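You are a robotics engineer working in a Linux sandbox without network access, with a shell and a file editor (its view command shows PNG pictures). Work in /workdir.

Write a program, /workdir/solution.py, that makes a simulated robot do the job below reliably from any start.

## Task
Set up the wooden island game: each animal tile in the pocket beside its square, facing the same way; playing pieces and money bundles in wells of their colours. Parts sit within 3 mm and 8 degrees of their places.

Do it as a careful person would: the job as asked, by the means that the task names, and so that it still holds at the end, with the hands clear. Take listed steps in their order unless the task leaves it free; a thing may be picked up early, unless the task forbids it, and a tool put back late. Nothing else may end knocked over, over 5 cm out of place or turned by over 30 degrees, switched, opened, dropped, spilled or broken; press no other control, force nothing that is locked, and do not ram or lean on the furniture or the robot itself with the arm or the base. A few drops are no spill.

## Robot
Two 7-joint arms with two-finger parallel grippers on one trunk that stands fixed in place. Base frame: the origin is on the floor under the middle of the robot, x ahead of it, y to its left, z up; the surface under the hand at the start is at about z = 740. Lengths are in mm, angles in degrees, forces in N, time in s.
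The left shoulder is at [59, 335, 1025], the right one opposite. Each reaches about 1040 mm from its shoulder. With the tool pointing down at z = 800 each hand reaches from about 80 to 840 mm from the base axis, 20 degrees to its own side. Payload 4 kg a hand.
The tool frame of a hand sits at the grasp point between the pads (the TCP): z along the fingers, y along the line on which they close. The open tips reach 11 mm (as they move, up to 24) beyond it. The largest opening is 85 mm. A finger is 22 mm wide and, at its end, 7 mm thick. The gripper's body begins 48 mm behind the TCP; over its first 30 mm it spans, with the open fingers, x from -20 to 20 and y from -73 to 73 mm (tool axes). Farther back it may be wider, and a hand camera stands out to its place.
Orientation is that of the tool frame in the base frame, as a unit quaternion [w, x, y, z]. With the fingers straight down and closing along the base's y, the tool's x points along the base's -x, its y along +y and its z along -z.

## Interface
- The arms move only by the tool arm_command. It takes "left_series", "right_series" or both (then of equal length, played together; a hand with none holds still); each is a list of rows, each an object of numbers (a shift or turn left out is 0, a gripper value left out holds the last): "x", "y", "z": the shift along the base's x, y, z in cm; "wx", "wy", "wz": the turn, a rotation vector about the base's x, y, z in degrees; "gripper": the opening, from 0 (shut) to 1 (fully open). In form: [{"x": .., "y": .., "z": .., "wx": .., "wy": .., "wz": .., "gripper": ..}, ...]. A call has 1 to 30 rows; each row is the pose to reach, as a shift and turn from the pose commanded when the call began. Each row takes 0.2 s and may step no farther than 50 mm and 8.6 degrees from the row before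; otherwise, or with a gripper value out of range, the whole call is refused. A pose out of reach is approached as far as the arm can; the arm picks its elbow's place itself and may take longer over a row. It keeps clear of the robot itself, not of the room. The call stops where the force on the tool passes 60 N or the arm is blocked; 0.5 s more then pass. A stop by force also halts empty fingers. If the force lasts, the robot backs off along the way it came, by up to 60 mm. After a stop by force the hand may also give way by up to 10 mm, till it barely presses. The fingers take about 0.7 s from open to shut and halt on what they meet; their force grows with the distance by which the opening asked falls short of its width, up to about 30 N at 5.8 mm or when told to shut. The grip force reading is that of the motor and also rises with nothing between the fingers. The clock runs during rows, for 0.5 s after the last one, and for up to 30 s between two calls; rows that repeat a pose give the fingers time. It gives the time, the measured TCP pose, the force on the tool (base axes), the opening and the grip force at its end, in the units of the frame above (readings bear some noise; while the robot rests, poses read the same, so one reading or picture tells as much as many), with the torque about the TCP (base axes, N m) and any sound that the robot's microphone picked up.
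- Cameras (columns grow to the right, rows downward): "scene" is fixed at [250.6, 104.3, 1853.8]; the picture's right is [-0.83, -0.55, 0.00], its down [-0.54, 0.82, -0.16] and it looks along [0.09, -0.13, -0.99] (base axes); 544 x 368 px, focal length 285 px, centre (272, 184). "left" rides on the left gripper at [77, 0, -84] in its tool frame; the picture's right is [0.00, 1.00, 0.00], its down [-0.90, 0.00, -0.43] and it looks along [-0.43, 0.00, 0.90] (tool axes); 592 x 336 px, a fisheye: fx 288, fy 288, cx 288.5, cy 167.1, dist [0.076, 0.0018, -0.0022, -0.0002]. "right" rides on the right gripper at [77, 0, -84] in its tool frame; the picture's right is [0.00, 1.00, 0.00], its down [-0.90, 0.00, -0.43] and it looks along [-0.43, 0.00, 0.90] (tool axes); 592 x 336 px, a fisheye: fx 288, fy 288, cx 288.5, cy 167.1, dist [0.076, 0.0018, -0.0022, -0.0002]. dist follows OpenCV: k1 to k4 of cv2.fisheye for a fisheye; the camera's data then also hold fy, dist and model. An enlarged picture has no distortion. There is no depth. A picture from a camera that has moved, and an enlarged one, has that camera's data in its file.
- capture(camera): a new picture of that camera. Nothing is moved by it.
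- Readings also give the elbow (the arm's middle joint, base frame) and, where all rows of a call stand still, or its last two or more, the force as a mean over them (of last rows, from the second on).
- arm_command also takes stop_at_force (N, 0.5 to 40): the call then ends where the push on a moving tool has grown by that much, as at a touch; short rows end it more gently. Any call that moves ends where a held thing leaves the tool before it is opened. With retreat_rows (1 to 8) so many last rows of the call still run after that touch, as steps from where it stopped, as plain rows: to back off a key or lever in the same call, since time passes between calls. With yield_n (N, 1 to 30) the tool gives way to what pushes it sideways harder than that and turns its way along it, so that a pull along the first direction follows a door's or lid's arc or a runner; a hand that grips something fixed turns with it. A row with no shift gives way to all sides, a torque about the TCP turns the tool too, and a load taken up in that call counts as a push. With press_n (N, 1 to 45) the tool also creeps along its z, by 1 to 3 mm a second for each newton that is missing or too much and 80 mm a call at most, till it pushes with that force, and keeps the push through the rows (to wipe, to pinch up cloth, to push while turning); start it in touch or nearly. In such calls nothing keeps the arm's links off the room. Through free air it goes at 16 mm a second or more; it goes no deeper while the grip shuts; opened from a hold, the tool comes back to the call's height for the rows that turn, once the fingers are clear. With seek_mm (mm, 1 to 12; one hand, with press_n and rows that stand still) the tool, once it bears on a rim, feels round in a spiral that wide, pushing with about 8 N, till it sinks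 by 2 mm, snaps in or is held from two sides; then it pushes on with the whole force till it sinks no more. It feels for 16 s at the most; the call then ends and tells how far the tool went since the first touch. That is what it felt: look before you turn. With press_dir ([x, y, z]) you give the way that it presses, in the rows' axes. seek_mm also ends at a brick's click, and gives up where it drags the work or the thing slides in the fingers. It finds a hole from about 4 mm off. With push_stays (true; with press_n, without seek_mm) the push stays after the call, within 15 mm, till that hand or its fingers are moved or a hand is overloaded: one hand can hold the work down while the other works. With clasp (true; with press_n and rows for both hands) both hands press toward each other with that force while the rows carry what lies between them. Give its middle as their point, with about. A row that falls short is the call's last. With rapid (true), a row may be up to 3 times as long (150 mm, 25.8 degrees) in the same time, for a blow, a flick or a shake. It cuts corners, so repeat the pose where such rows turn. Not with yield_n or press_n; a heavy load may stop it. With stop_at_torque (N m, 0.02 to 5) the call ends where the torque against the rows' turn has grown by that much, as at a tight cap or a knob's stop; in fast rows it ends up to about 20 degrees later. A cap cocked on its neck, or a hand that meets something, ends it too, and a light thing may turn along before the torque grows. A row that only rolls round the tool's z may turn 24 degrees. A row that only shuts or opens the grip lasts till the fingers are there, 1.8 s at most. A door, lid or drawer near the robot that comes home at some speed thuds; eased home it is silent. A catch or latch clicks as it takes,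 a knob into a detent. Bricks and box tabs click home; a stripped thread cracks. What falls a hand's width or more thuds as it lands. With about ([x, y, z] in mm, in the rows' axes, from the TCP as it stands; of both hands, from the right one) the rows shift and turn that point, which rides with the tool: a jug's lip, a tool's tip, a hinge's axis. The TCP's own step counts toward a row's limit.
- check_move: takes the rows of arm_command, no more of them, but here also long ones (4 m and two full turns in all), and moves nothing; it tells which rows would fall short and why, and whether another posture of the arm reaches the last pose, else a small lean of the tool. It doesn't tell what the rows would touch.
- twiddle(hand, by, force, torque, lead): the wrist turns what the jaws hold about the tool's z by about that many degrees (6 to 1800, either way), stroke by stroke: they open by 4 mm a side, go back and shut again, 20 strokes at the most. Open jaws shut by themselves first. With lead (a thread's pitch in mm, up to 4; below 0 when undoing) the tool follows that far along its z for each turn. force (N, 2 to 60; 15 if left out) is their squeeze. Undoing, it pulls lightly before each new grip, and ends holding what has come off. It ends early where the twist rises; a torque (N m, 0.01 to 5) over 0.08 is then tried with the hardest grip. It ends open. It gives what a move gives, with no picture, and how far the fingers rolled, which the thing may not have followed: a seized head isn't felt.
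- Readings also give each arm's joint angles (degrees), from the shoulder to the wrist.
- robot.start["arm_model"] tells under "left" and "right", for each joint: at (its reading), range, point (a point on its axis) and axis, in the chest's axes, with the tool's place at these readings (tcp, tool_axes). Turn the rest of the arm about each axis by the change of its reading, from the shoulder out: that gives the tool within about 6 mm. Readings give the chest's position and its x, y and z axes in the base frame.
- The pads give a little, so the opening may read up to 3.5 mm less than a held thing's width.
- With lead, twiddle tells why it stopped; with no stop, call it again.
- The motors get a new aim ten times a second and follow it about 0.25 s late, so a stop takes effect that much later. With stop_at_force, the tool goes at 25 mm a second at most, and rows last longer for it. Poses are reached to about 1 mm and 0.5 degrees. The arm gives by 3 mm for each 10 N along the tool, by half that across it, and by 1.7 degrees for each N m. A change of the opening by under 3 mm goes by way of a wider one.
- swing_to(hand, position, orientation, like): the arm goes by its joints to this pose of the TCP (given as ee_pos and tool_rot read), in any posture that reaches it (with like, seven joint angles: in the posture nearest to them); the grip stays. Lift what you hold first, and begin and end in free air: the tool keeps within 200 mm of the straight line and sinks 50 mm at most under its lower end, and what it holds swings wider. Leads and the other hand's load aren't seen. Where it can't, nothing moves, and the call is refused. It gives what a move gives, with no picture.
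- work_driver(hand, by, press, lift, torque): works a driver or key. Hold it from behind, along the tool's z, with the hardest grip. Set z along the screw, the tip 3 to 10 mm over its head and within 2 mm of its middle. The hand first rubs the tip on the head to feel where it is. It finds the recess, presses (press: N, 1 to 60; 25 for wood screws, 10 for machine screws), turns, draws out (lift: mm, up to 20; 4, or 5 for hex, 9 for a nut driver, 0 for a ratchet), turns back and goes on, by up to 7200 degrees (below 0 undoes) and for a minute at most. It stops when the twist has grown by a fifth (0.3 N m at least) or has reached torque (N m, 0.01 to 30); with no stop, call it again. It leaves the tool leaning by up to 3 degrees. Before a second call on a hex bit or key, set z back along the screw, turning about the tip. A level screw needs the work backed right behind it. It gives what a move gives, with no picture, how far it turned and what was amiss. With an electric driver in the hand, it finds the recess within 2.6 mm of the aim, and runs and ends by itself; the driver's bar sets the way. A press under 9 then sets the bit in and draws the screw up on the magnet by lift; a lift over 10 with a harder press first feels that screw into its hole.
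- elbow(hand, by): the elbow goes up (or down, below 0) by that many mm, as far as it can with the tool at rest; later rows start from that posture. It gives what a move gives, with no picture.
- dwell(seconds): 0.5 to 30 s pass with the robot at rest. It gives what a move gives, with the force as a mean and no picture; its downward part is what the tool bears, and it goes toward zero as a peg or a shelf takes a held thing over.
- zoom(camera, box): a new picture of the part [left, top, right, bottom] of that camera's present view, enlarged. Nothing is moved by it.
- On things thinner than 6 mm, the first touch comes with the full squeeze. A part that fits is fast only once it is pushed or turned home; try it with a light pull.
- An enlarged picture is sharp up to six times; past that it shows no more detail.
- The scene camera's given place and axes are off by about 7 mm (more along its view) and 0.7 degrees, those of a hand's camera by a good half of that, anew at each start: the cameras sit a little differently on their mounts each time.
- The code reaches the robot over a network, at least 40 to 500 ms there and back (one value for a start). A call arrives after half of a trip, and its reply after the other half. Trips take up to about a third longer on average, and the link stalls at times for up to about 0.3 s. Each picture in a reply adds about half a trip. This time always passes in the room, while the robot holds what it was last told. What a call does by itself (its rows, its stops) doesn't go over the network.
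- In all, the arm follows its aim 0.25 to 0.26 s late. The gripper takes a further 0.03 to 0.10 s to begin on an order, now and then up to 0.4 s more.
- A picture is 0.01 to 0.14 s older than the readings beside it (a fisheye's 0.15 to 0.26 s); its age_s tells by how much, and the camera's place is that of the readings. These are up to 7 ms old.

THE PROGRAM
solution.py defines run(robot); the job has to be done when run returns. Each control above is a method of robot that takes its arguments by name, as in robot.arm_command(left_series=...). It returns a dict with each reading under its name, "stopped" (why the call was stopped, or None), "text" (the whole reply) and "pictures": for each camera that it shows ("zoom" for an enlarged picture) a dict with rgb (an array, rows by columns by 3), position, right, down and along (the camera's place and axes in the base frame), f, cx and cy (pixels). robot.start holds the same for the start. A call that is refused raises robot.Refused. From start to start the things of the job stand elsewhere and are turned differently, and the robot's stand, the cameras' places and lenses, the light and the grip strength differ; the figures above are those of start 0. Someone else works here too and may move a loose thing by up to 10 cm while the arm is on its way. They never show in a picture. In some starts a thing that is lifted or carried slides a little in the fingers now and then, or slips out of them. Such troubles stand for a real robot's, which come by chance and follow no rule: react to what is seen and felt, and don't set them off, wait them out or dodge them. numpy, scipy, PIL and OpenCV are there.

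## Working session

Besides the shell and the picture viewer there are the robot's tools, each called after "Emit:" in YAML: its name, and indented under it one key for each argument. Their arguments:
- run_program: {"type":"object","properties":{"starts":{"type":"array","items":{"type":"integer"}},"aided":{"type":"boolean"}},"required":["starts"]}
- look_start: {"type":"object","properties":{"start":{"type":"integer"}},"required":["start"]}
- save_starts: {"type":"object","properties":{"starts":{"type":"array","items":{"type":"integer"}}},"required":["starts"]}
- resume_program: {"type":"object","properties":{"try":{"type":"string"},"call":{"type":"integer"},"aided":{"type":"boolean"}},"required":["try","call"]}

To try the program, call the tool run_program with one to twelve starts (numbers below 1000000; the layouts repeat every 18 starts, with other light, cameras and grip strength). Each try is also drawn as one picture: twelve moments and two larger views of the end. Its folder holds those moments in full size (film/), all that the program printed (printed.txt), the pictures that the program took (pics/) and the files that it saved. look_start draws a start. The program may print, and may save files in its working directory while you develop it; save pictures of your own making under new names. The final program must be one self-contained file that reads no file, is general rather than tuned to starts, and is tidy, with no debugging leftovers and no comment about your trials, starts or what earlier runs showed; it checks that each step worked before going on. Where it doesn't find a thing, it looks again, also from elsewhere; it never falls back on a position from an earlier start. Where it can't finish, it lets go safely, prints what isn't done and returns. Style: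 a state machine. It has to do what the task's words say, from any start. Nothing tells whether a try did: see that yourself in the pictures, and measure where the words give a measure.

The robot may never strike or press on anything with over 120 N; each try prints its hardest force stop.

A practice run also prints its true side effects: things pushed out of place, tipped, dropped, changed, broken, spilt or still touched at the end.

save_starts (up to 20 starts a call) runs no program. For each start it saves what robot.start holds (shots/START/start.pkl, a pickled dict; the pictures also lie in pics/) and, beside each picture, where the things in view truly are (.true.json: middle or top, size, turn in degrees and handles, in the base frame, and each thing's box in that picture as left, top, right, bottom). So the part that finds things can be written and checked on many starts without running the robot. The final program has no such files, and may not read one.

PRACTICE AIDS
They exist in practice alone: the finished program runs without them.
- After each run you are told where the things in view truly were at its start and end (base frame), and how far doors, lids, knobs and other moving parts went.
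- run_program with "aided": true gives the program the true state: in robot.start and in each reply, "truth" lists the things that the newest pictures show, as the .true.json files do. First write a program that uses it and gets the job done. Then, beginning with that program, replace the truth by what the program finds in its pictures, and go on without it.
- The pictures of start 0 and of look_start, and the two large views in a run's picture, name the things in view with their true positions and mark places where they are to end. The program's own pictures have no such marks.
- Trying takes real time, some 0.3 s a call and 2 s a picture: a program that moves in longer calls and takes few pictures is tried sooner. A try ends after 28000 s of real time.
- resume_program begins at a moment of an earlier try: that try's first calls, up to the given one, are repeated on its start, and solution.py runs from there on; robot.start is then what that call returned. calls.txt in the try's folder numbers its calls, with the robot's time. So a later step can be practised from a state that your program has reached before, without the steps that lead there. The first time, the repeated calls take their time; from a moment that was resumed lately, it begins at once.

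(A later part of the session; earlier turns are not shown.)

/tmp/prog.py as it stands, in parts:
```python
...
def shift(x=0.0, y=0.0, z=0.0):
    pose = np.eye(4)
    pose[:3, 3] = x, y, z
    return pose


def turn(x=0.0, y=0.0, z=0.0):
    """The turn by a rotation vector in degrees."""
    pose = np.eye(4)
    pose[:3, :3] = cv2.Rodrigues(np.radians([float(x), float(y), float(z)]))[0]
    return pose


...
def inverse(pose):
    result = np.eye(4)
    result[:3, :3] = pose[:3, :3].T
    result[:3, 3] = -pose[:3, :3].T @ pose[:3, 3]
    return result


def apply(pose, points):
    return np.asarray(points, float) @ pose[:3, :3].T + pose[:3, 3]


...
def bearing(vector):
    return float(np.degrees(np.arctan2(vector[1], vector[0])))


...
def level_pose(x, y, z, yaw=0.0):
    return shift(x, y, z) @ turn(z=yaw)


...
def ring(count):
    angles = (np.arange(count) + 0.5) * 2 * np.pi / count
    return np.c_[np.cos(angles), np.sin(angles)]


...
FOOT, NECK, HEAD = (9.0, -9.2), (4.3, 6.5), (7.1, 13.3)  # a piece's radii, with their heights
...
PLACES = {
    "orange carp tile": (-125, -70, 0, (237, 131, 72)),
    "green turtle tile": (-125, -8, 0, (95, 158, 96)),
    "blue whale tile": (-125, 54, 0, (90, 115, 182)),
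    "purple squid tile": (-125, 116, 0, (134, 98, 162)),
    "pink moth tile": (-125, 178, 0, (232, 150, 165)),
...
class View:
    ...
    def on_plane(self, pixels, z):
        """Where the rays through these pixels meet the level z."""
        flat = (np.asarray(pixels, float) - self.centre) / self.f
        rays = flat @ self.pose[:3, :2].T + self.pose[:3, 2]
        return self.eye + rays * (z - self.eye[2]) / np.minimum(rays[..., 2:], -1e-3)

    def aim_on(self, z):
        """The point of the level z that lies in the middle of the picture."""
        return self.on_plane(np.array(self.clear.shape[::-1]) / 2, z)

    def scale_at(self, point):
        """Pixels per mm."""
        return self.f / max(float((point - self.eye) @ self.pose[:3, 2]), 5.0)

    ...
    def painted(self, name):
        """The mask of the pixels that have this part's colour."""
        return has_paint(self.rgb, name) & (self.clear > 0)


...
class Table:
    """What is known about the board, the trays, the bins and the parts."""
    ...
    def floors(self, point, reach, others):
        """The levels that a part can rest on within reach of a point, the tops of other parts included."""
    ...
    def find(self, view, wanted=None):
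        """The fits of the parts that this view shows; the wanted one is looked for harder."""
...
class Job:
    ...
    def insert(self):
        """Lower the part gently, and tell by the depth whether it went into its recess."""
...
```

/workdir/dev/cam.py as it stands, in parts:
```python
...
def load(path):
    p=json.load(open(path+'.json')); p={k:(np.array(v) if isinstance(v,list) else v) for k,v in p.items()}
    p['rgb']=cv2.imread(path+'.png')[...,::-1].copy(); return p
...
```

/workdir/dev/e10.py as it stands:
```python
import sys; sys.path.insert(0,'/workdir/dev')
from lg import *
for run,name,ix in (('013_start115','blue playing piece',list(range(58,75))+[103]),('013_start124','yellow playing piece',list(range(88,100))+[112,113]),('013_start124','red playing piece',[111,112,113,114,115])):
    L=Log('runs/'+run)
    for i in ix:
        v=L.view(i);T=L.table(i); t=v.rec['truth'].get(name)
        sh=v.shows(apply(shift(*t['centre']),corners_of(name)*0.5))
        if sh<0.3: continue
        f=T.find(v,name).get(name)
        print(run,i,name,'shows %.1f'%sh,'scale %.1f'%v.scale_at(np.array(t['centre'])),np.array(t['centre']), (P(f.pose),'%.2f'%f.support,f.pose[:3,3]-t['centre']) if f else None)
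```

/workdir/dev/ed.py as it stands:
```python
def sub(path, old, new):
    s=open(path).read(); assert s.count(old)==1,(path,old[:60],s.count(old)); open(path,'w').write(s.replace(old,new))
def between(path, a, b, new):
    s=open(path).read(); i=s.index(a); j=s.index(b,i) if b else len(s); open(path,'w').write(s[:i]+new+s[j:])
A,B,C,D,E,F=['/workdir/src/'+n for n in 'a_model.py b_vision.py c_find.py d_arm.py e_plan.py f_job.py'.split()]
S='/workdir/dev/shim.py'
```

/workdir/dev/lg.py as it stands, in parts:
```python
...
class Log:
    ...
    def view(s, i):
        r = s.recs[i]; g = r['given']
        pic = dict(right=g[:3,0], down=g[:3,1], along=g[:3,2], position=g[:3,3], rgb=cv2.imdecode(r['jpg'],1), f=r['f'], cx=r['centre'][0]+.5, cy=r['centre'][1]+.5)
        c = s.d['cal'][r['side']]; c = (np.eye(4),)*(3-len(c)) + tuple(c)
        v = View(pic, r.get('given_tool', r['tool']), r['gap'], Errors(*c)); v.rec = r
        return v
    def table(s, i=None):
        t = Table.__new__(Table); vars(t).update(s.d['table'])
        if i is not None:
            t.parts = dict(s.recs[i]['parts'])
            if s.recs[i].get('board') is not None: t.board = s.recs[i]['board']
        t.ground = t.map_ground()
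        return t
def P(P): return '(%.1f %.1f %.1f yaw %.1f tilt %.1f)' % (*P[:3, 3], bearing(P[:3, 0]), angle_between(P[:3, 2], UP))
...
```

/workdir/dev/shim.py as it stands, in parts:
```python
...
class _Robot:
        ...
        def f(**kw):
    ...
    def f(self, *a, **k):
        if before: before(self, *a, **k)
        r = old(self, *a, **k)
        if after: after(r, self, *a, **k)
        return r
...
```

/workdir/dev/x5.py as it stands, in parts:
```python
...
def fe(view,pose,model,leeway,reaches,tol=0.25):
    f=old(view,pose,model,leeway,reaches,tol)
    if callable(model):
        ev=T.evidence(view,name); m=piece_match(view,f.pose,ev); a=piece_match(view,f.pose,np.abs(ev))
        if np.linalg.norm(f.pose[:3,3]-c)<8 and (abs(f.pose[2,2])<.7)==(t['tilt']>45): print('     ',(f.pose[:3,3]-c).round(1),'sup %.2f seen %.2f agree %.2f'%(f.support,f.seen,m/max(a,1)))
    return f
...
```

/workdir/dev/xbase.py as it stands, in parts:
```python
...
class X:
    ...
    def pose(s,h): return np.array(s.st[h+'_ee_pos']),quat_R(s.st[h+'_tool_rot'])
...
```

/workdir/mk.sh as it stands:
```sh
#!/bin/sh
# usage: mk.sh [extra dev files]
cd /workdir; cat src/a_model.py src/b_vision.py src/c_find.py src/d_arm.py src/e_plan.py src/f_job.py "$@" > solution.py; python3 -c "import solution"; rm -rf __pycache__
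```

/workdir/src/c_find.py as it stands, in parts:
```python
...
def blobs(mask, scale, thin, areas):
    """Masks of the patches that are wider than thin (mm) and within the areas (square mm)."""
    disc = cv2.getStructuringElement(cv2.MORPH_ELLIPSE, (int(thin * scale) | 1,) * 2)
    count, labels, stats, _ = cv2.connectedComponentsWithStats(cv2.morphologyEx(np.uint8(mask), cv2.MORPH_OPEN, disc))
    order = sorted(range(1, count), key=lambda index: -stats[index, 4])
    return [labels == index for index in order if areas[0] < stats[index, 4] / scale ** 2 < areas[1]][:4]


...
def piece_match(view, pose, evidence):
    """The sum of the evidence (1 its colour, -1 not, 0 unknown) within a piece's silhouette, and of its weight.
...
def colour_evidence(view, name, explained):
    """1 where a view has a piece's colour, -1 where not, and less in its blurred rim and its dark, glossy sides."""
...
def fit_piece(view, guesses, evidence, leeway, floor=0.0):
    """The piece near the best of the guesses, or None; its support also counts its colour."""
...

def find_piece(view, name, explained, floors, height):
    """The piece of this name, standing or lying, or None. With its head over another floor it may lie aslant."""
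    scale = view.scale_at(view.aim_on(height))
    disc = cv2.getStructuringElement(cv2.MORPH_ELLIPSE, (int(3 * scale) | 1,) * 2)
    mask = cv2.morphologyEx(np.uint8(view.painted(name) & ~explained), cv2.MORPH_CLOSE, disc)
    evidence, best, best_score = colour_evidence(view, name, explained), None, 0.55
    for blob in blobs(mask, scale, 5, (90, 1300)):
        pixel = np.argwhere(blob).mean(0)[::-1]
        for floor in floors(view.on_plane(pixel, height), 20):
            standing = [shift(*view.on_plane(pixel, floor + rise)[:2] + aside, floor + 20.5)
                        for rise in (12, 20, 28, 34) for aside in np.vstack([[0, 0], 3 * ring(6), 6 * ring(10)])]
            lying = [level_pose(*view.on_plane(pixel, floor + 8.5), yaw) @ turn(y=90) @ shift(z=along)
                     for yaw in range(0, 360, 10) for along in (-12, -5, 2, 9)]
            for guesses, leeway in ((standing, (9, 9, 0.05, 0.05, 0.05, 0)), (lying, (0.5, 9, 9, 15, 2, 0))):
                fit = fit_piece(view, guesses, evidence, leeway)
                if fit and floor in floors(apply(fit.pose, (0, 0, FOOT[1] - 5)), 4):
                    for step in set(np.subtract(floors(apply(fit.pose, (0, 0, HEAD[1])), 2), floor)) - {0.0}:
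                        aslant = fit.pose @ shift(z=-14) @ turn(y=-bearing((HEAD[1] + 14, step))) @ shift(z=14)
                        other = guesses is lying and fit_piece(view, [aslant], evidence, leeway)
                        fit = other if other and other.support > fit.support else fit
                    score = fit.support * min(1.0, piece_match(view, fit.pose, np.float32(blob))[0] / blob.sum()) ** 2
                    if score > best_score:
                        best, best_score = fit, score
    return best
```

View /workdir/pics/s1.png

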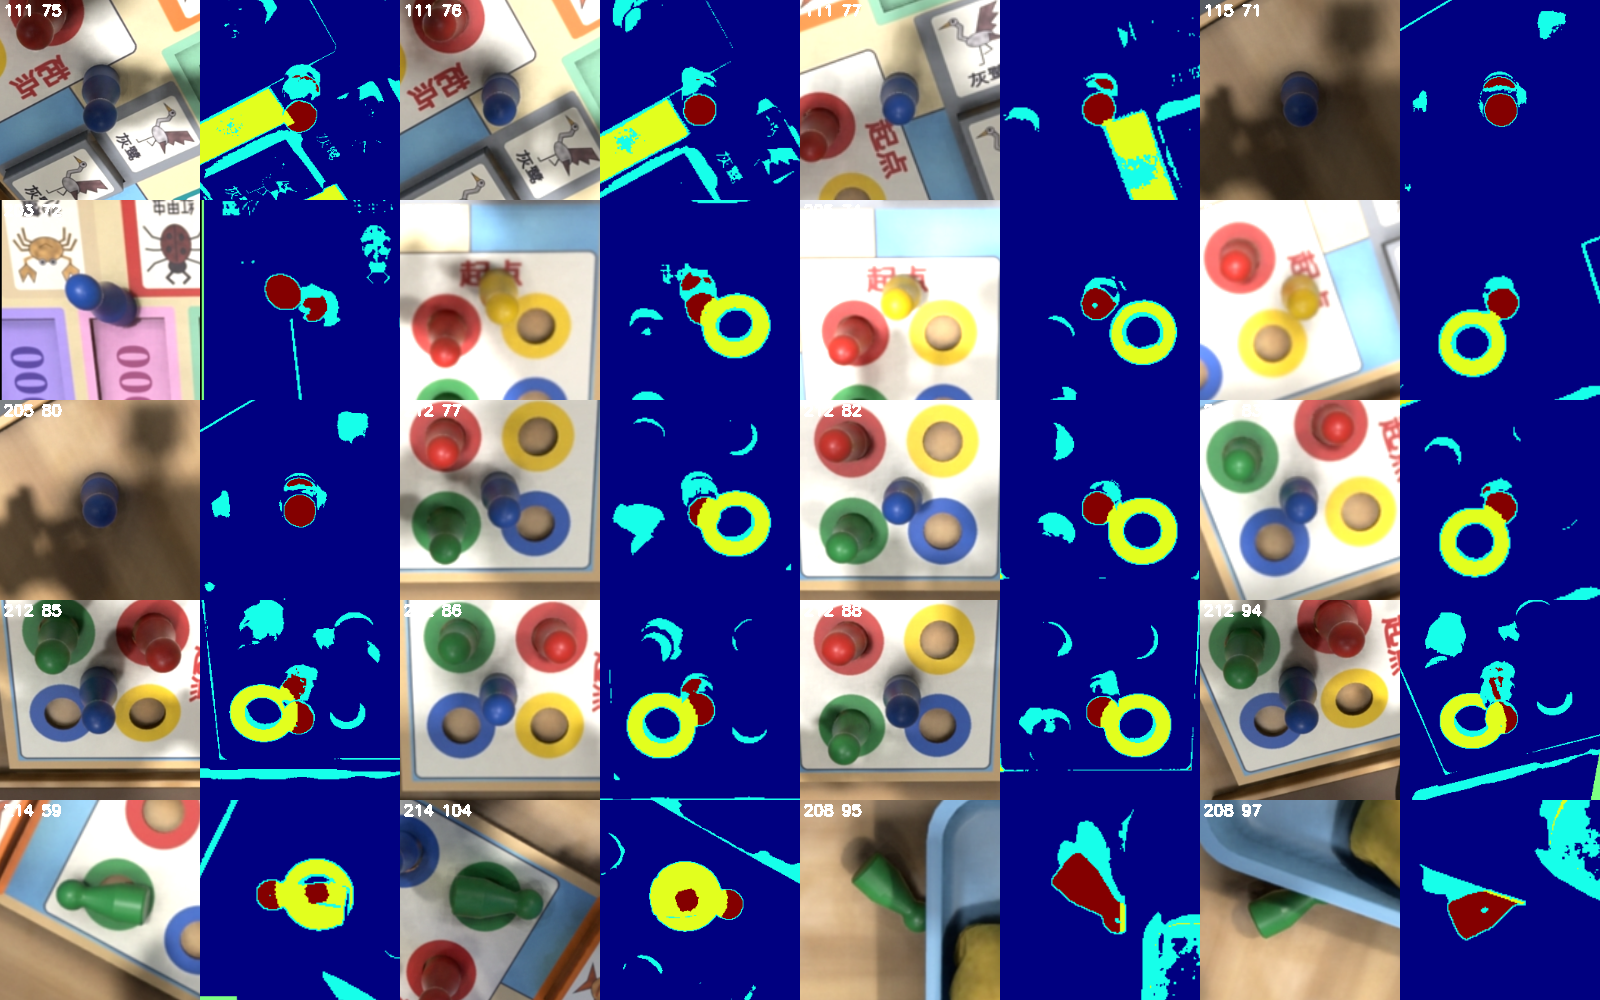

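```bash
cd /workdir && sed -i 's/m=piece_match(view,f.pose,ev); a=piece_match(view,f.pose,np.abs(ev))/m,a=piece_match(view,f.pose,ev)/' dev/x5.py && python3 dev/x5.py 014_start115:red:66,67 013_start111:red:65,66 | grep -v "^      "; python3 - <<'EOF'
import sys; sys.path.insert(0,'/workdir/dev')
from lg import *
for run,i in (('014_start115',66),('013_start111',65)):
    L=Log('runs/'+run); T=L.table(i); print(L.recs[i]['truth']['red playing piece'],P(T.board),[P(t) for t in T.trays])
EOF
```

```text
014_start115 66 red playing piece [ 400. -225.  757.]
  -> (399.7 -227.8 748.5 yaw 126.2 tilt 90.1)
014_start115 67 red playing piece [ 400. -225.  757.]
  -> (398.3 -225.5 748.5 yaw 73.5 tilt 90.8)
013_start111 65 red playing piece [642. -64. 748.]
  -> (629.9 -64.1 760.5 yaw -0.0 tilt 0.0)
013_start111 66 red playing piece [642. -64. 748.]
  -> (642.9 -63.9 748.4 yaw 0.1 tilt 88.4)
{'name': 'red playing piece', 'centre': [400.0, -225.0, 757.0], 'size': [18.0, 18.0, 41.0], 'yaw': 161.0, 'tilt': 94, 'foot_top_z': [746.0, 769.0]} (413.3 19.9 756.0 yaw -0.0 tilt 0.0) ['(415.0 332.1 749.0 yaw 0.0 tilt 0.0)', '(413.0 -291.9 749.0 yaw 0.0 tilt 0.0)']
{'name': 'red playing piece', 'centre': [642.0, -64.0, 748.0], 'size': [18.0, 18.0, 41.0], 'yaw': 86.0, 'tilt': 94, 'foot_top_z': [736.0, 761.0]} (413.8 69.9 756.0 yaw -0.1 tilt 0.0) ['(414.8 -241.9 749.0 yaw 0.0 tilt 0.0)', '(412.8 382.1 749.0 yaw 0.0 tilt 0.0)']
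```

View /workdir/pics/s1.png

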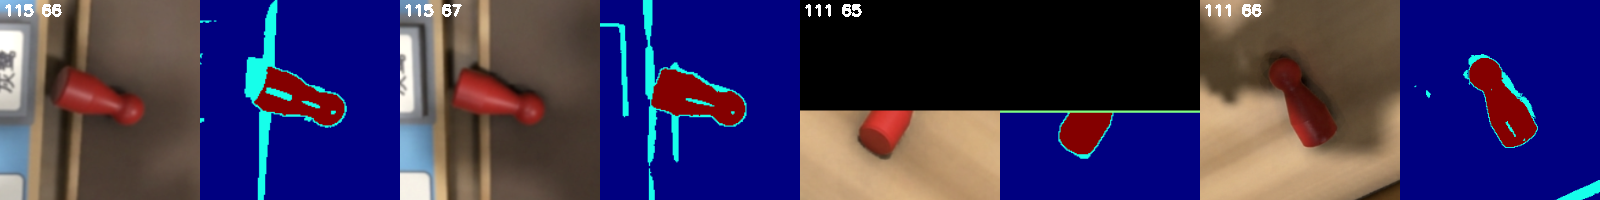

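```bash
cd /workdir && PYTHONPATH=dev python3 - <<'EOF'
from ed import *
between(C, '''def find_piece(view''', None, '''def slanted(pose, floor, floors):
    """The poses of a lying piece whose head rests on another level than its foot."""
    steps = set(np.subtract(floors(apply(pose, (0, 0, HEAD[1])), 2), floor)) - {0.0}
    return [pose @ shift(z=-14) @ turn(y=-bearing((HEAD[1] + 14, step))) @ shift(z=14) for step in steps]


def find_piece(view, name, explained, floors, height):
    """The piece of this name, standing or lying, or None."""
    scale = view.scale_at(view.aim_on(height))
    disc = cv2.getStructuringElement(cv2.MORPH_ELLIPSE, (int(3 * scale) | 1,) * 2)
    mask = cv2.morphologyEx(np.uint8(view.painted(name) & ~explained), cv2.MORPH_CLOSE, disc)
    evidence, best, best_score = colour_evidence(view, name, explained), None, 0.55
    for blob in blobs(mask, scale, 5, (90, 1300)):
        pixel = np.argwhere(blob).mean(0)[::-1]
        for floor in floors(view.on_plane(pixel, height), 20):
            standing = [shift(*view.on_plane(pixel, floor + rise)[:2] + aside, floor + 20.5)
                        for rise in (12, 20, 28, 34) for aside in np.vstack([[0, 0], 3 * ring(6), 6 * ring(10)])]
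            lying = [level_pose(*view.on_plane(pixel, floor + 8.5), yaw) @ turn(y=90) @ shift(z=along)
                     for yaw in range(0, 360, 10) for along in (-12, -5, 2, 9)]
            leeway = (0.5, 9, 9, 15, 2, 0)
            fits = [fit_piece(view, lying, evidence, leeway)]
            fits += [fit_piece(view, [pose], evidence, leeway) for pose in fits[0] and slanted(fits[0].pose, floor, floors) or ()]
            for fit in filter(None, fits + [fit_piece(view, standing, evidence, (9, 9, 0.05, 0.05, 0.05, 0))]):
                below = floors(apply(fit.pose, (0, 0, FOOT[1])), 5)
                cover = min(1.0, piece_match(view, fit.pose, np.float32(blob))[0] / blob.sum())
                score = (floor in below) * fit.support * cover ** 2 * (1.0 if below[-1:] == [floor] else 0.85)
                if score > best_score:
                    best, best_score = fit, score
    return best

''')
EOF
python3 dev/x5.py 014_start115:red:66,67 | grep -v "^      ";python3 dev/e10.py | cut -c1-170 | tail -4;  timeout 400 python3 dev/e12.py
```

```text
014_start115 66 red playing piece [ 400. -225.  757.]
  -> (400.2 -225.2 757.6 yaw 66.2 tilt 90.8)
014_start115 67 red playing piece [ 400. -225.  757.]
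  -> (400.3 -225.2 757.4 yaw 85.0 tilt 91.3)
013_start124 112 red playing piece shows 1.0 scale 1.9 [528.  21. 771.] ('(529.7 19.8 772.5 yaw 37.1 tilt 89.9)', '0.64', array([ 1.72, -1.19,  1.48]))
013_start124 113 red playing piece shows 1.0 scale 1.9 [528.  21. 771.] ('(528.0 21.2 767.6 yaw -83.0 tilt 108.9)', '0.70', array([-0.01,  0.19, -3.45]))
013_start124 114 red playing piece shows 1.0 scale 2.0 [528.  21. 771.] ('(528.2 21.0 767.6 yaw -82.7 tilt 109.3)', '0.73', array([ 0.23,  0.04, -3.39]))
013_start124 115 red playing piece shows 1.0 scale 2.0 [528.  21. 771.] ('(528.2 21.0 767.5 yaw -83.5 tilt 108.8)', '0.80', array([ 0.2 , -0.02, -3.48]))
blue playing piece off {'hit': 26, 'none': 1}
blue playing piece on board {'hit': 52, 'none': 39, 'miss': 1}
green playing piece off {'hit': 42, 'none': 12, 'miss': 5}
green playing piece on board {'hit': 10, 'miss': 1}
yellow playing piece off {'hit': 35, 'none': 1}
yellow playing piece on board {'none': 31, 'hit': 50, 'near': 2}
red playing piece off {'hit': 46, 'none': 1, 'near': 1}
red playing piece on board {'hit': 28, 'none': 1}
013_start111 red lying n65
013_start124 yellow lying n88 n120
014_start208 green lying m95 m97 m98 m100 m102
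014_start212 blue standing m77
014_start214 green lying m105
179.1824746131897
```

```bash
cd /workdir && python3 - <<'EOF'
import pickle
for r in pickle.load(open('/tmp/e12.pkl','rb')):
    if r[0]=='near': print(r)
EOF
timeout 560 python3 dev/e13.py 012_start2 012_start9 012_start14 012_start17 014_start203 014_start210 013_start109 013_start114 | cut -c1-130 | head -40
```

```text
('near', '013_start111', 65, 'red playing piece', True, False, 1.9, np.float64(0.71), array([-12.1,  -0.1,  12.5]))
('near', '013_start124', 88, 'yellow playing piece', True, True, 1.9, np.float64(0.78), array([ 0.3, -1.4, -5.6]))
('near', '013_start124', 120, 'yellow playing piece', True, True, 1.4, np.float64(0.84), array([ 0.7, -0.5, -5.1]))
Counter({'none': 673, 'hit': 147, 'seat ok': 87, 'empty ok': 86, 'false': 10, 'miss': 5, 'near': 4, 'seat missed': 2})
false 012_start14 6 blue playing piece False 1.2 0.74 [-307.  810.    5.]
false 012_start17 44 red playing piece False 51.6 0.67 [ -95. -436.   -8.]
false 012_start9 13 green playing piece False 1.2 0.59 [ -48. -245.    1.]
false 013_start109 5 blue playing piece False 1.3 0.76 [114. 274.   1.]
false 013_start109 9 blue playing piece False 1.3 0.78 [109. 286.  14.]
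false 013_start109 28 blue playing piece False 10.3 0.79 [-121.  271.    1.]
false 013_start109 32 blue playing piece True 1.8 0.7 [-235.  321.    5.]
false 013_start114 6 blue playing piece False 1.3 0.73 [-378.  838.   -8.]
false 013_start114 7 blue playing piece False 1.1 0.75 [-35. 464.  -7.]
false 013_start114 13 green playing piece False 1.1 0.73 [-104. -236.    2.]
miss 012_start14 68 blue playing piece False 3.4 None None
miss 012_start17 64 yellow playing piece False 3.6 None None
miss 012_start9 60 yellow playing piece True 3.5 None None
miss 013_start109 72 blue playing piece True 3.4 None None
miss 014_start203 76 blue playing piece False 3.5 None None
near 012_start14 11 red playing piece False 1.2 0.8 [268.  72.  -7.]
near 012_start17 5 blue playing piece False 1.2 0.75 [227. 124.  -7.]
near 012_start17 9 blue playing piece False 1.2 0.66 [228. 126.  -7.]
near 013_start114 3 green playing piece False 1.0 0.61 [  35. -424.    4.]
seat missed 014_start203 67 red playing piece 1.8 [ 1. -1. -0.]
seat missed 014_start203 107 red playing piece 2.6 [ 1. -1. -0.]
403.6283588409424
```

```bash
cd /workdir && cat dev/e6.py | head -40
```

```text
import sys; sys.path.insert(0,'/workdir/dev')
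from lg import *
import multiprocessing as mp, time
cv2.setNumThreads(1)
def one(run):
    L=Log('runs/'+run); out=[]
    n=next(i for i,r in enumerate(L.recs) if r['board'] is not None)
    views=[L.view(i) for i in range(n)]
    T=Table(L.recs[n]['board'],views); truth=L.recs[n]['truth']
    best={}
    for view in views:
        for name, fit in T.find(view).items():
            merit = fit.support * fit.seen * view.scale_at(fit.pose[:3, 3]) ** 0.2
            if merit > best.get(name, 0.0): best[name], T.parts[name] = merit, fit.pose
    s='%s bins %s trays %d missing %s bad %s'%(run,[p[:2,3].round().tolist() for p in T.bins],len(T.trays),[n for n in PLACES if n not in T.parts],[(n,(p[:3,3]-truth[n]['centre']).round()) for n,p in T.parts.items() if n in truth and np.linalg.norm(p[:3,3]-truth[n]['centre'])>6])
    return s+'\n    '+' '.join(n[:4]+P(p) for n,p in T.parts.items() if kind_of(n)=='bundle')
if __name__=='__main__':
    with mp.Pool(2) as p:
        for s in p.imap(one,sys.argv[1:]): print(s,flush=True)
```

```bash
cd /workdir && cat > dev/e14.py <<'EOF'
"""stock-taking: result, and every false find of a piece with its merit against the true one's"""
import sys; sys.path.insert(0,'/workdir/dev')
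from lg import *
import multiprocessing as mp, time
cv2.setNumThreads(1)
def one(run):
    L=Log('runs/'+run); out=[]
    n=next(i for i,r in enumerate(L.recs) if r['board'] is not None)
    views=[L.view(i) for i in range(n)]
    T=Table(L.recs[n]['board'],views); truth=L.recs[n]['truth']
    best={}; false=[]; good={}
    for i,view in enumerate(views):
        for name, fit in T.find(view).items():
            merit = fit.support * fit.seen * view.scale_at(fit.pose[:3, 3]) ** 0.2
            if name in truth:
                if np.linalg.norm(fit.pose[:3,3]-truth[name]['centre'])>25: false.append((name,i,round(merit,2),apply(inverse(T.board),fit.pose[:3,3]).round().tolist(),abs(fit.pose[2,2])>.7))
                else: good[name]=max(good.get(name,0),merit)
            if merit > best.get(name, 0.0): best[name], T.parts[name] = merit, fit.pose
    return '%s missing %s bad %s'%(run,[n for n in PLACES if n not in T.parts],[(n,(p[:3,3]-truth[n]['centre']).round()) for n,p in T.parts.items() if n in truth and np.linalg.norm(p[:3,3]-truth[n]['centre'])>6])+''.join('\n      %s %s %s %s %s true %.2f'%(*f,good.get(f[0],0)) for f in false)
if __name__=='__main__':
    with mp.Pool(2) as p:
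        for s in p.imap(one,sys.argv[1:]): print(s,flush=True)
EOF
(python3 dev/e14.py $(ls runs | grep -E '^01[234]_') > /tmp/e14.txt 2>&1 &) ; sleep 575; cat /tmp/e14.txt
```

```text
012_start1 missing [] bad []
012_start11 missing [] bad []
      blue playing piece 3 0.14 [264.0, 140.0, -7.0] False true 0.89
      blue playing piece 6 0.54 [-324.0, 840.0, -8.0] False true 0.89
012_start12 missing [] bad []
012_start14 missing [] bad []
      blue playing piece 6 0.23 [-307.0, 810.0, 5.0] True true 0.92
012_start15 missing [] bad []
012_start16 missing [] bad []
012_start17 missing [] bad []
012_start2 missing [] bad []
012_start4 missing [] bad []
      blue playing piece 14 0.16 [158.0, 202.0, 8.0] False true 0.75
012_start5 missing [] bad []
      blue playing piece 6 0.23 [-263.0, 841.0, 5.0] True true 0.97
012_start8 missing [] bad []
012_start9 missing [] bad []
      green playing piece 13 0.63 [-48.0, -245.0, 1.0] False true 1.02
```

```bash
sleep 570; tail -n +19 /tmp/e14.txt
```

```text
013_start108 missing [] bad []
013_start109 missing [] bad []
      blue playing piece 5 0.44 [114.0, 274.0, 1.0] False true 0.87
      blue playing piece 9 0.39 [109.0, 286.0, 14.0] True true 0.87
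013_start111 missing [] bad []
      blue playing piece 7 0.4 [241.0, 182.0, 5.0] True true 0.96
013_start114 missing [] bad []
      blue playing piece 6 0.39 [-378.0, 838.0, -8.0] False true 0.89
      blue playing piece 7 0.43 [-35.0, 464.0, -7.0] False true 0.89
      green playing piece 13 0.33 [-104.0, -236.0, 2.0] False true 0.89
013_start115 missing [] bad []
      yellow playing piece 4 0.19 [-11.0, -417.0, 5.0] True true 1.00
013_start118 missing [] bad []
      blue playing piece 6 0.25 [-263.0, 844.0, 5.0] True true 0.81
      blue playing piece 11 0.37 [259.0, 209.0, -8.0] False true 0.81
013_start121 missing [] bad []
013_start124 missing [] bad []
014_start115 missing [] bad []
      yellow playing piece 4 0.22 [-11.0, -417.0, 5.0] True true 1.01
      green playing piece 13 0.46 [-39.0, -248.0, 2.0] False true 0.96
014_start124 missing [] bad []
014_start200 missing [] bad []
014_start203 missing [] bad []
014_start205 missing [] bad []
014_start208 missing [] bad []
      blue playing piece 6 0.23 [-277.0, 839.0, -7.0] False true 0.79
      blue playing piece 11 0.39 [259.0, 208.0, -8.0] False true 0.79
014_start210 missing [] bad []
```

```bash
cd /workdir && pkill -f e14.py; ./mk.sh dev/shim.py dev/drops.py && rm -rf src_015 && cp -r src src_015
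```

```text
(no output)
```

Emit:
run_program:
  starts: [212,217,301,303,304,306,309,311,314,316]
  aided: true

```text
start 212: the program ran to its end; ended at 1307 s after 652 calls; force stops 0; side effects: none; picture: runs/015_start212/film.png
truly, at the start (base frame, mm): pink moth tile middle [475.0, 371.0, 755.0], turned -94.0 degrees; purple squid tile middle [477.0, -271.0, 755.0], turned -60.0 degrees; blue whale tile middle [312.0, 304.0, 755.0], turned 58.0 degrees; green turtle tile middle [365.0, -269.0, 755.0], turned -103.0 degrees; orange carp tile middle [395.0, 293.0, 755.0], turned -90.0 degrees; grey heron tile middle [285.0, -246.0, 755.0], turned 12.0 degrees; yellow fish tile middle [462.0, -380.0, 753.0], turned -177.0 degrees; teal starfish tile middle [342.0, 439.0, 751.0], turned 49.0 degrees; red beetle tile middle [395.0, -331.0, 755.0], turned -92.0 degrees; beige crab tile middle [475.0, 293.0, 755.0], turned -93.0 degrees; brown snail tile middle [395.0, 371.0, 755.0], turned -89.0 degrees; black hen tile middle [338.0, -396.0, 751.0], turned -121.0 degrees; red playing piece middle [725.0, 94.0, 760.0], turned 47.0 degrees; yellow playing piece middle [776.0, 69.0, 760.0], turned -31.0 degrees; green playing piece middle [466.0, -459.0, 760.0], turned -162.0 degrees; blue playing piece middle [706.0, 229.0, 760.0], turned -64.0 degrees
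truly, at the end (base frame, mm): pink moth tile middle [338.0, 198.0, 758.0], turned -90.0 degrees; purple squid tile middle [338.0, 137.0, 758.0], turned -90.0 degrees; blue whale tile middle [338.0, 74.0, 758.0], turned -90.0 degrees; green turtle tile middle [338.0, 12.0, 758.0], turned -90.0 degrees; orange carp tile middle [338.0, -50.0, 758.0], turned -90.0 degrees; grey heron tile middle [463.0, -165.0, 758.0], turned 0.0 degrees; yellow fish tile middle [588.0, -158.0, 758.0], turned 90.0 degrees; teal starfish tile middle [588.0, -96.0, 758.0], turned 90.0 degrees; red beetle tile middle [589.0, -34.0, 758.0], turned 90.0 degrees; beige crab tile middle [588.0, 28.0, 758.0], turned 90.0 degrees; brown snail tile middle [588.0, 90.0, 758.0], turned 90.0 degrees; black hen tile middle [463.0, 205.0, 758.0], turned -180.0 degrees; red playing piece middle [378.0, -121.0, 772.0], turned -168.0 degrees; yellow playing piece middle [377.0, -165.0, 772.0], turned -61.0 degrees; green playing piece middle [334.0, -120.0, 772.0], turned -164.0 degrees; blue playing piece middle [334.0, -165.0, 772.0], turned 75.0 degrees
 3.0, 'red playing piece': 2.5, 'blue money bundle': 2} real 2231
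........................................................................................................................................................................................................
........................................................................................................................................................................................................
........................................................................................................................................................................................................
........................................................................................................................................................................................................
........................................................................................................................................................................................................
........................................................................................................................................................................................................
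........................................................................................................................................................................................................
........................................................................................................................................................................................................
........................................................................................................................................................................................................
........................................................................................................................................................................................................
........................................................................................................................................................................................................
........................................................................................................................................................................................................
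1307.4 END done 20 []

start 217: the program ran to its end; ended at 1491 s after 740 calls; force stops 0; side effects: none; picture: runs/015_start217/film.png
truly, at the start (base frame, mm): pink moth tile middle [530.0, 474.0, 753.0], turned -142.0 degrees; purple squid tile middle [525.0, -203.0, 755.0], turned -88.0 degrees; blue whale tile middle [365.0, 343.0, 755.0], turned -92.0 degrees; green turtle tile middle [445.0, -203.0, 755.0], turned -87.0 degrees; orange carp tile middle [447.0, 357.0, 755.0], turned 83.0 degrees; grey heron tile middle [365.0, -203.0, 755.0], turned -89.0 degrees; yellow fish tile middle [485.0, -391.0, 746.0], turned 169.0 degrees; teal starfish tile middle [365.0, 421.0, 755.0], turned -92.0 degrees; red beetle tile middle [445.0, -281.0, 755.0], turned -92.0 degrees; beige crab tile middle [525.0, 343.0, 755.0], turned -93.0 degrees; brown snail tile middle [445.0, 421.0, 755.0], turned -89.0 degrees; black hen tile middle [326.0, -340.0, 751.0], turned 53.0 degrees; red playing piece middle [776.0, 92.0, 760.0], turned -46.0 degrees; yellow playing piece middle [740.0, 290.0, 760.0], turned 32.0 degrees; green playing piece middle [419.0, -352.0, 760.0], turned -44.0 degrees; blue playing piece middle [769.0, 140.0, 760.0], turned -76.0 degrees
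truly, at the end (base frame, mm): pink moth tile middle [388.0, 248.0, 758.0], turned -90.0 degrees; purple squid tile middle [388.0, 186.0, 758.0], turned -90.0 degrees; blue whale tile middle [388.0, 124.0, 758.0], turned -90.0 degrees; green turtle tile middle [388.0, 62.0, 758.0], turned -90.0 degrees; orange carp tile middle [388.0, 0.0, 758.0], turned -90.0 degrees; grey heron tile middle [513.0, -115.0, 758.0], turned 0.0 degrees; yellow fish tile middle [639.0, -108.0, 758.0], turned 90.0 degrees; teal starfish tile middle [639.0, -46.0, 758.0], turned 90.0 degrees; red beetle tile middle [638.0, 16.0, 758.0], turned 90.0 degrees; beige crab tile middle [638.0, 78.0, 758.0], turned 90.0 degrees; brown snail tile middle [638.0, 140.0, 758.0], turned 90.0 degrees; black hen tile middle [512.0, 255.0, 758.0], turned -180.0 degrees; red playing piece middle [428.0, -70.0, 772.0], turned -15.0 degrees; yellow playing piece middle [428.0, -115.0, 772.0], turned 20.0 degrees; green playing piece middle [384.0, -70.0, 772.0], turned -46.0 degrees; blue playing piece middle [384.0, -115.0, 772.0], turned -75.0 degrees
': 6.5, 'pink money bundle': 2, 'blue money bundle': 2} real 2545
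........................................................................................................................................................................................................
........................................................................................................................................................................................................
........................................................................................................................................................................................................
........................................................................................................................................................................................................
........................................................................................................................................................................................................
........................................................................................................................................................................................................
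........................................................................................................................................................................................................
........................................................................................................................................................................................................
........................................................................................................................................................................................................
........................................................................................................................................................................................................
........................................................................................................................................................................................................
........................................................................................................................................................................................................
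1490.5 END done 20 []

start 301: the program ran to its end; ended at 1407 s after 711 calls; force stops 0; side effects: none; picture: runs/015_start301/film.png
truly, at the start (base frame, mm): pink moth tile middle [546.0, 467.0, 754.0], turned 21.0 degrees; purple squid tile middle [525.0, -203.0, 755.0], turned -88.0 degrees; blue whale tile middle [365.0, 343.0, 755.0], turned -92.0 degrees; green turtle tile middle [445.0, -203.0, 755.0], turned -87.0 degrees; orange carp tile middle [445.0, 343.0, 755.0], turned -90.0 degrees; grey heron tile middle [345.0, -199.0, 755.0], turned 166.0 degrees; yellow fish tile middle [539.0, -383.0, 746.0], turned 21.0 degrees; teal starfish tile middle [344.0, 537.0, 746.0], turned 172.0 degrees; red beetle tile middle [445.0, -281.0, 755.0], turned -92.0 degrees; beige crab tile middle [525.0, 343.0, 755.0], turned -93.0 degrees; brown snail tile middle [427.0, 477.0, 752.0], turned 5.0 degrees; black hen tile middle [365.0, -281.0, 755.0], turned -93.0 degrees; red playing piece middle [718.0, -68.0, 760.0], turned -87.0 degrees; yellow playing piece middle [788.0, 429.0, 760.0], turned -150.0 degrees; green playing piece middle [731.0, -156.0, 760.0], turned 36.0 degrees; blue playing piece middle [611.0, 356.0, 769.0], turned 119.0 degrees
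truly, at the end (base frame, mm): pink moth tile middle [388.0, 248.0, 758.0], turned -90.0 degrees; purple squid tile middle [388.0, 186.0, 758.0], turned -90.0 degrees; blue whale tile middle [388.0, 124.0, 758.0], turned -90.0 degrees; green turtle tile middle [388.0, 63.0, 758.0], turned -90.0 degrees; orange carp tile middle [388.0, 0.0, 758.0], turned -90.0 degrees; grey heron tile middle [512.0, -116.0, 758.0], turned 0.0 degrees; yellow fish tile middle [638.0, -108.0, 758.0], turned 90.0 degrees; teal starfish tile middle [638.0, -46.0, 758.0], turned 90.0 degrees; red beetle tile middle [638.0, 16.0, 758.0], turned 90.0 degrees; beige crab tile middle [638.0, 78.0, 758.0], turned 90.0 degrees; brown snail tile middle [638.0, 140.0, 758.0], turned 90.0 degrees; black hen tile middle [513.0, 255.0, 758.0], turned -180.0 degrees; red playing piece middle [427.0, -71.0, 772.0], turned -135.0 degrees; yellow playing piece middle [428.0, -114.0, 772.0], turned -164.0 degrees; green playing piece middle [384.0, -71.0, 772.0], turned 37.0 degrees; blue playing piece middle [384.0, -116.0, 772.0], turned -162.0 degrees
': 2, 'purple money bundle': 2, 'blue money bundle': 2} real 2404
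........................................................................................................................................................................................................
........................................................................................................................................................................................................
........................................................................................................................................................................................................
........................................................................................................................................................................................................
........................................................................................................................................................................................................
........................................................................................................................................................................................................
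........................................................................................................................................................................................................
........................................................................................................................................................................................................
........................................................................................................................................................................................................
........................................................................................................................................................................................................
........................................................................................................................................................................................................
........................................................................................................................................................................................................
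1407.0 END done 20 []

start 303: the program ran to its end; ended at 1580 s after 767 calls; force stops 0; side effects: none; picture: runs/015_start303/film.png
truly, at the start (base frame, mm): pink moth tile middle [425.0, 371.0, 755.0], turned -94.0 degrees; purple squid tile middle [425.0, -253.0, 755.0], turned -88.0 degrees; blue whale tile middle [261.0, 317.0, 755.0], turned -120.0 degrees; green turtle tile middle [345.0, -253.0, 755.0], turned -87.0 degrees; orange carp tile middle [345.0, 293.0, 755.0], turned -90.0 degrees; grey heron tile middle [265.0, -253.0, 755.0], turned -89.0 degrees; yellow fish tile middle [371.0, -398.0, 746.0], turned -85.0 degrees; teal starfish tile middle [265.0, 406.0, 755.0], turned 52.0 degrees; red beetle tile middle [345.0, -331.0, 755.0], turned -92.0 degrees; beige crab tile middle [513.0, 339.0, 755.0], turned -122.0 degrees; brown snail tile middle [348.0, 360.0, 755.0], turned -126.0 degrees; black hen tile middle [317.0, -472.0, 746.0], turned -40.0 degrees; red playing piece middle [439.0, -434.0, 760.0], turned 171.0 degrees; yellow playing piece middle [683.0, 60.0, 760.0], turned 159.0 degrees; green playing piece middle [432.0, -400.0, 748.0], turned 1.0 degrees; blue playing piece middle [413.0, 315.0, 769.0], turned -76.0 degrees
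truly, at the end (base frame, mm): pink moth tile middle [288.0, 199.0, 758.0], turned -90.0 degrees; purple squid tile middle [287.0, 136.0, 758.0], turned -90.0 degrees; blue whale tile middle [288.0, 74.0, 758.0], turned -90.0 degrees; green turtle tile middle [288.0, 12.0, 758.0], turned -90.0 degrees; orange carp tile middle [288.0, -50.0, 758.0], turned -90.0 degrees; grey heron tile middle [413.0, -165.0, 758.0], turned 0.0 degrees; yellow fish tile middle [538.0, -157.0, 758.0], turned 90.0 degrees; teal starfish tile middle [538.0, -96.0, 758.0], turned 90.0 degrees; red beetle tile middle [538.0, -34.0, 758.0], turned 90.0 degrees; beige crab tile middle [538.0, 29.0, 758.0], turned 90.0 degrees; brown snail tile middle [537.0, 90.0, 758.0], turned 90.0 degrees; black hen tile middle [412.0, 205.0, 758.0], turned -180.0 degrees; red playing piece middle [329.0, -121.0, 772.0], turned 168.0 degrees; yellow playing piece middle [328.0, -165.0, 772.0], turned 45.0 degrees; green playing piece middle [284.0, -121.0, 772.0], turned 49.0 degrees; blue playing piece middle [283.0, -164.0, 772.0], turned -76.0 degrees
': 2, 'purple money bundle': 2, 'blue money bundle': 2} real 2640
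........................................................................................................................................................................................................
........................................................................................................................................................................................................
........................................................................................................................................................................................................
........................................................................................................................................................................................................
........................................................................................................................................................................................................
........................................................................................................................................................................................................
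........................................................................................................................................................................................................
........................................................................................................................................................................................................
........................................................................................................................................................................................................
........................................................................................................................................................................................................
........................................................................................................................................................................................................
........................................................................................................................................................................................................
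1580.0 END done 20 []

start 304: the program ran to its end; ended at 2526 s after 929 calls; force stops 0; side effects: none; picture: runs/015_start304/film.png
truly, at the start (base frame, mm): pink moth tile middle [451.0, 583.0, 746.0], turned 173.0 degrees; purple squid tile middle [425.0, -153.0, 755.0], turned -88.0 degrees; blue whale tile middle [213.0, 376.0, 752.0], turned -174.0 degrees; green turtle tile middle [345.0, -153.0, 755.0], turned -87.0 degrees; orange carp tile middle [345.0, 393.0, 755.0], turned -90.0 degrees; grey heron tile middle [265.0, -153.0, 755.0], turned -89.0 degrees; yellow fish tile middle [529.0, -223.0, 755.0], turned -118.0 degrees; teal starfish tile middle [250.0, 463.0, 755.0], turned -88.0 degrees; red beetle tile middle [345.0, -231.0, 755.0], turned -92.0 degrees; beige crab tile middle [425.0, 393.0, 755.0], turned -93.0 degrees; brown snail tile middle [325.0, 567.0, 746.0], turned -113.0 degrees; black hen tile middle [265.0, -291.0, 746.0], turned 86.0 degrees; red playing piece middle [665.0, -36.0, 760.0], turned 39.0 degrees; yellow playing piece middle [622.0, 31.0, 760.0], turned -9.0 degrees; green playing piece middle [373.0, -326.0, 760.0], turned 145.0 degrees; blue playing piece middle [622.0, 304.0, 760.0], turned -100.0 degrees
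truly, at the end (base frame, mm): pink moth tile middle [400.0, 552.0, 746.0], turned -74.0 degrees; purple squid tile middle [289.0, 236.0, 758.0], turned -90.0 degrees; blue whale tile middle [288.0, 174.0, 758.0], turned -90.0 degrees; green turtle tile middle [288.0, 113.0, 758.0], turned -90.0 degrees; orange carp tile middle [288.0, 50.0, 758.0], turned -90.0 degrees; grey heron tile middle [413.0, -65.0, 758.0], turned -1.0 degrees; yellow fish tile middle [538.0, -58.0, 758.0], turned 90.0 degrees; teal starfish tile middle [538.0, 4.0, 758.0], turned 90.0 degrees; red beetle tile middle [537.0, 65.0, 758.0], turned 90.0 degrees; beige crab tile middle [538.0, 127.0, 758.0], turned 90.0 degrees; brown snail tile middle [538.0, 190.0, 758.0], turned 90.0 degrees; black hen tile middle [413.0, 304.0, 758.0], turned -180.0 degrees; red playing piece middle [328.0, -21.0, 772.0], turned 45.0 degrees; yellow playing piece middle [328.0, -65.0, 772.0], turned -9.0 degrees; green playing piece middle [284.0, -21.0, 772.0], turned 109.0 degrees; blue playing piece middle [284.0, -66.0, 772.0], turned -9.0 degrees
y bundle': 2, 'purple money bundle': 2} real 4205
........................................................................................................................................................................................................
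........................................................................................................................................................................................................
........................................................................................................................................................................................................
........................................................................................................................................................................................................
........................................................................................................................................................................................................
........................................................................................................................................................................................................
........................................................................................................................................................................................................
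........................................................................................................................................................................................................
........................................................................................................................................................................................................
........................................................................................................................................................................................................
........................................................................................................................................................................................................
........................................................................................................................................................................................................
2526.1 END done 19 ['pink moth tile']

start 306: the program ran to its end; ended at 1180 s after 627 calls; force stops 0; side effects: none; picture: runs/015_start306/film.png
truly, at the start (base frame, mm): pink moth tile middle [483.0, 451.0, 746.0], turned -25.0 degrees; purple squid tile middle [475.0, -253.0, 755.0], turned -88.0 degrees; blue whale tile middle [315.0, 293.0, 755.0], turned -92.0 degrees; green turtle tile middle [395.0, -253.0, 755.0], turned -87.0 degrees; orange carp tile middle [382.0, 296.0, 755.0], turned -90.0 degrees; grey heron tile middle [315.0, -253.0, 755.0], turned -89.0 degrees; yellow fish tile middle [516.0, -328.0, 755.0], turned -178.0 degrees; teal starfish tile middle [326.0, 406.0, 755.0], turned 24.0 degrees; red beetle tile middle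 [459.0, -422.0, 746.0], turned -69.0 degrees; beige crab tile middle [475.0, 293.0, 755.0], turned -93.0 degrees; brown snail tile middle [404.0, 436.0, 746.0], turned 81.0 degrees; black hen tile middle [348.0, -428.0, 746.0], turned 23.0 degrees; red playing piece middle [703.0, -104.0, 760.0], turned 54.0 degrees; yellow playing piece middle [750.0, 255.0, 760.0], turned 97.0 degrees; green playing piece middle [725.0, -16.0, 760.0], turned -7.0 degrees; blue playing piece middle [592.0, 289.0, 769.0], turned 7.0 degrees
truly, at the end (base frame, mm): pink moth tile middle [338.0, 198.0, 758.0], turned -90.0 degrees; purple squid tile middle [338.0, 136.0, 758.0], turned -90.0 degrees; blue whale tile middle [338.0, 75.0, 758.0], turned -90.0 degrees; green turtle tile middle [338.0, 12.0, 758.0], turned -90.0 degrees; orange carp tile middle [338.0, -50.0, 758.0], turned -90.0 degrees; grey heron tile middle [463.0, -164.0, 758.0], turned 0.0 degrees; yellow fish tile middle [588.0, -158.0, 758.0], turned 90.0 degrees; teal starfish tile middle [588.0, -96.0, 758.0], turned 90.0 degrees; red beetle tile middle [589.0, -34.0, 758.0], turned 90.0 degrees; beige crab tile middle [588.0, 29.0, 758.0], turned 90.0 degrees; brown snail tile middle [588.0, 90.0, 758.0], turned 90.0 degrees; black hen tile middle [463.0, 205.0, 758.0], turned 180.0 degrees; red playing piece middle [379.0, -121.0, 772.0], turned 51.0 degrees; yellow playing piece middle [379.0, -165.0, 772.0], turned 98.0 degrees; green playing piece middle [335.0, -121.0, 772.0], turned -7.0 degrees; blue playing piece middle [335.0, -165.0, 772.0], turned 26.0 degrees
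': 2, 'purple money bundle': 2, 'blue money bundle': 2} real 2132
........................................................................................................................................................................................................
........................................................................................................................................................................................................
........................................................................................................................................................................................................
........................................................................................................................................................................................................
........................................................................................................................................................................................................
........................................................................................................................................................................................................
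........................................................................................................................................................................................................
........................................................................................................................................................................................................
........................................................................................................................................................................................................
........................................................................................................................................................................................................
........................................................................................................................................................................................................
........................................................................................................................................................................................................
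1180.2 END done 20 []

start 309: the program ran to its end; ended at 1381 s after 631 calls; force stops 0; side effects: none; picture: runs/015_start309/film.png
truly, at the start (base frame, mm): pink moth tile middle [426.0, 496.0, 746.0], turned -150.0 degrees; purple squid tile middle [425.0, -203.0, 755.0], turned -88.0 degrees; blue whale tile middle [265.0, 343.0, 755.0], turned -92.0 degrees; green turtle tile middle [345.0, -203.0, 755.0], turned -87.0 degrees; orange carp tile middle [345.0, 343.0, 755.0], turned -90.0 degrees; grey heron tile middle [237.0, -197.0, 755.0], turned -156.0 degrees; yellow fish tile middle [438.0, -382.0, 746.0], turned 164.0 degrees; teal starfish tile middle [241.0, 407.0, 755.0], turned -98.0 degrees; red beetle tile middle [362.0, -404.0, 746.0], turned 167.0 degrees; beige crab tile middle [425.0, 343.0, 755.0], turned -93.0 degrees; brown snail tile middle [347.0, 481.0, 752.0], turned 8.0 degrees; black hen tile middle [276.0, -372.0, 746.0], turned -102.0 degrees; red playing piece middle [643.0, -63.0, 760.0], turned 116.0 degrees; yellow playing piece middle [680.0, 50.0, 760.0], turned 126.0 degrees; green playing piece middle [622.0, -121.0, 760.0], turned 123.0 degrees; blue playing piece middle [605.0, 69.0, 760.0], turned 130.0 degrees
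truly, at the end (base frame, mm): pink moth tile middle [288.0, 248.0, 758.0], turned -89.0 degrees; purple squid tile middle [288.0, 186.0, 758.0], turned -90.0 degrees; blue whale tile middle [287.0, 124.0, 758.0], turned -90.0 degrees; green turtle tile middle [288.0, 62.0, 758.0], turned -90.0 degrees; orange carp tile middle [288.0, 0.0, 758.0], turned -90.0 degrees; grey heron tile middle [413.0, -115.0, 758.0], turned 0.0 degrees; yellow fish tile middle [538.0, -107.0, 758.0], turned 90.0 degrees; teal starfish tile middle [539.0, -46.0, 758.0], turned 90.0 degrees; red beetle tile middle [538.0, 16.0, 758.0], turned 90.0 degrees; beige crab tile middle [538.0, 78.0, 758.0], turned 90.0 degrees; brown snail tile middle [538.0, 140.0, 758.0], turned 90.0 degrees; black hen tile middle [413.0, 255.0, 758.0], turned -180.0 degrees; red playing piece middle [329.0, -71.0, 772.0], turned 116.0 degrees; yellow playing piece middle [328.0, -115.0, 772.0], turned 97.0 degrees; green playing piece middle [284.0, -71.0, 772.0], turned 105.0 degrees; blue playing piece middle [285.0, -114.0, 772.0], turned 102.0 degrees
2, 'green playing piece': 2.5, 'green money bundle': 2} real 2341
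........................................................................................................................................................................................................
........................................................................................................................................................................................................
........................................................................................................................................................................................................
........................................................................................................................................................................................................
........................................................................................................................................................................................................
........................................................................................................................................................................................................
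........................................................................................................................................................................................................
........................................................................................................................................................................................................
........................................................................................................................................................................................................
........................................................................................................................................................................................................
........................................................................................................................................................................................................
........................................................................................................................................................................................................
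1381.0 END done 20 []

start 311: the program ran to its end; ended at 1266 s after 612 calls; force stops 0; side effects: none; picture: runs/015_start311/film.png
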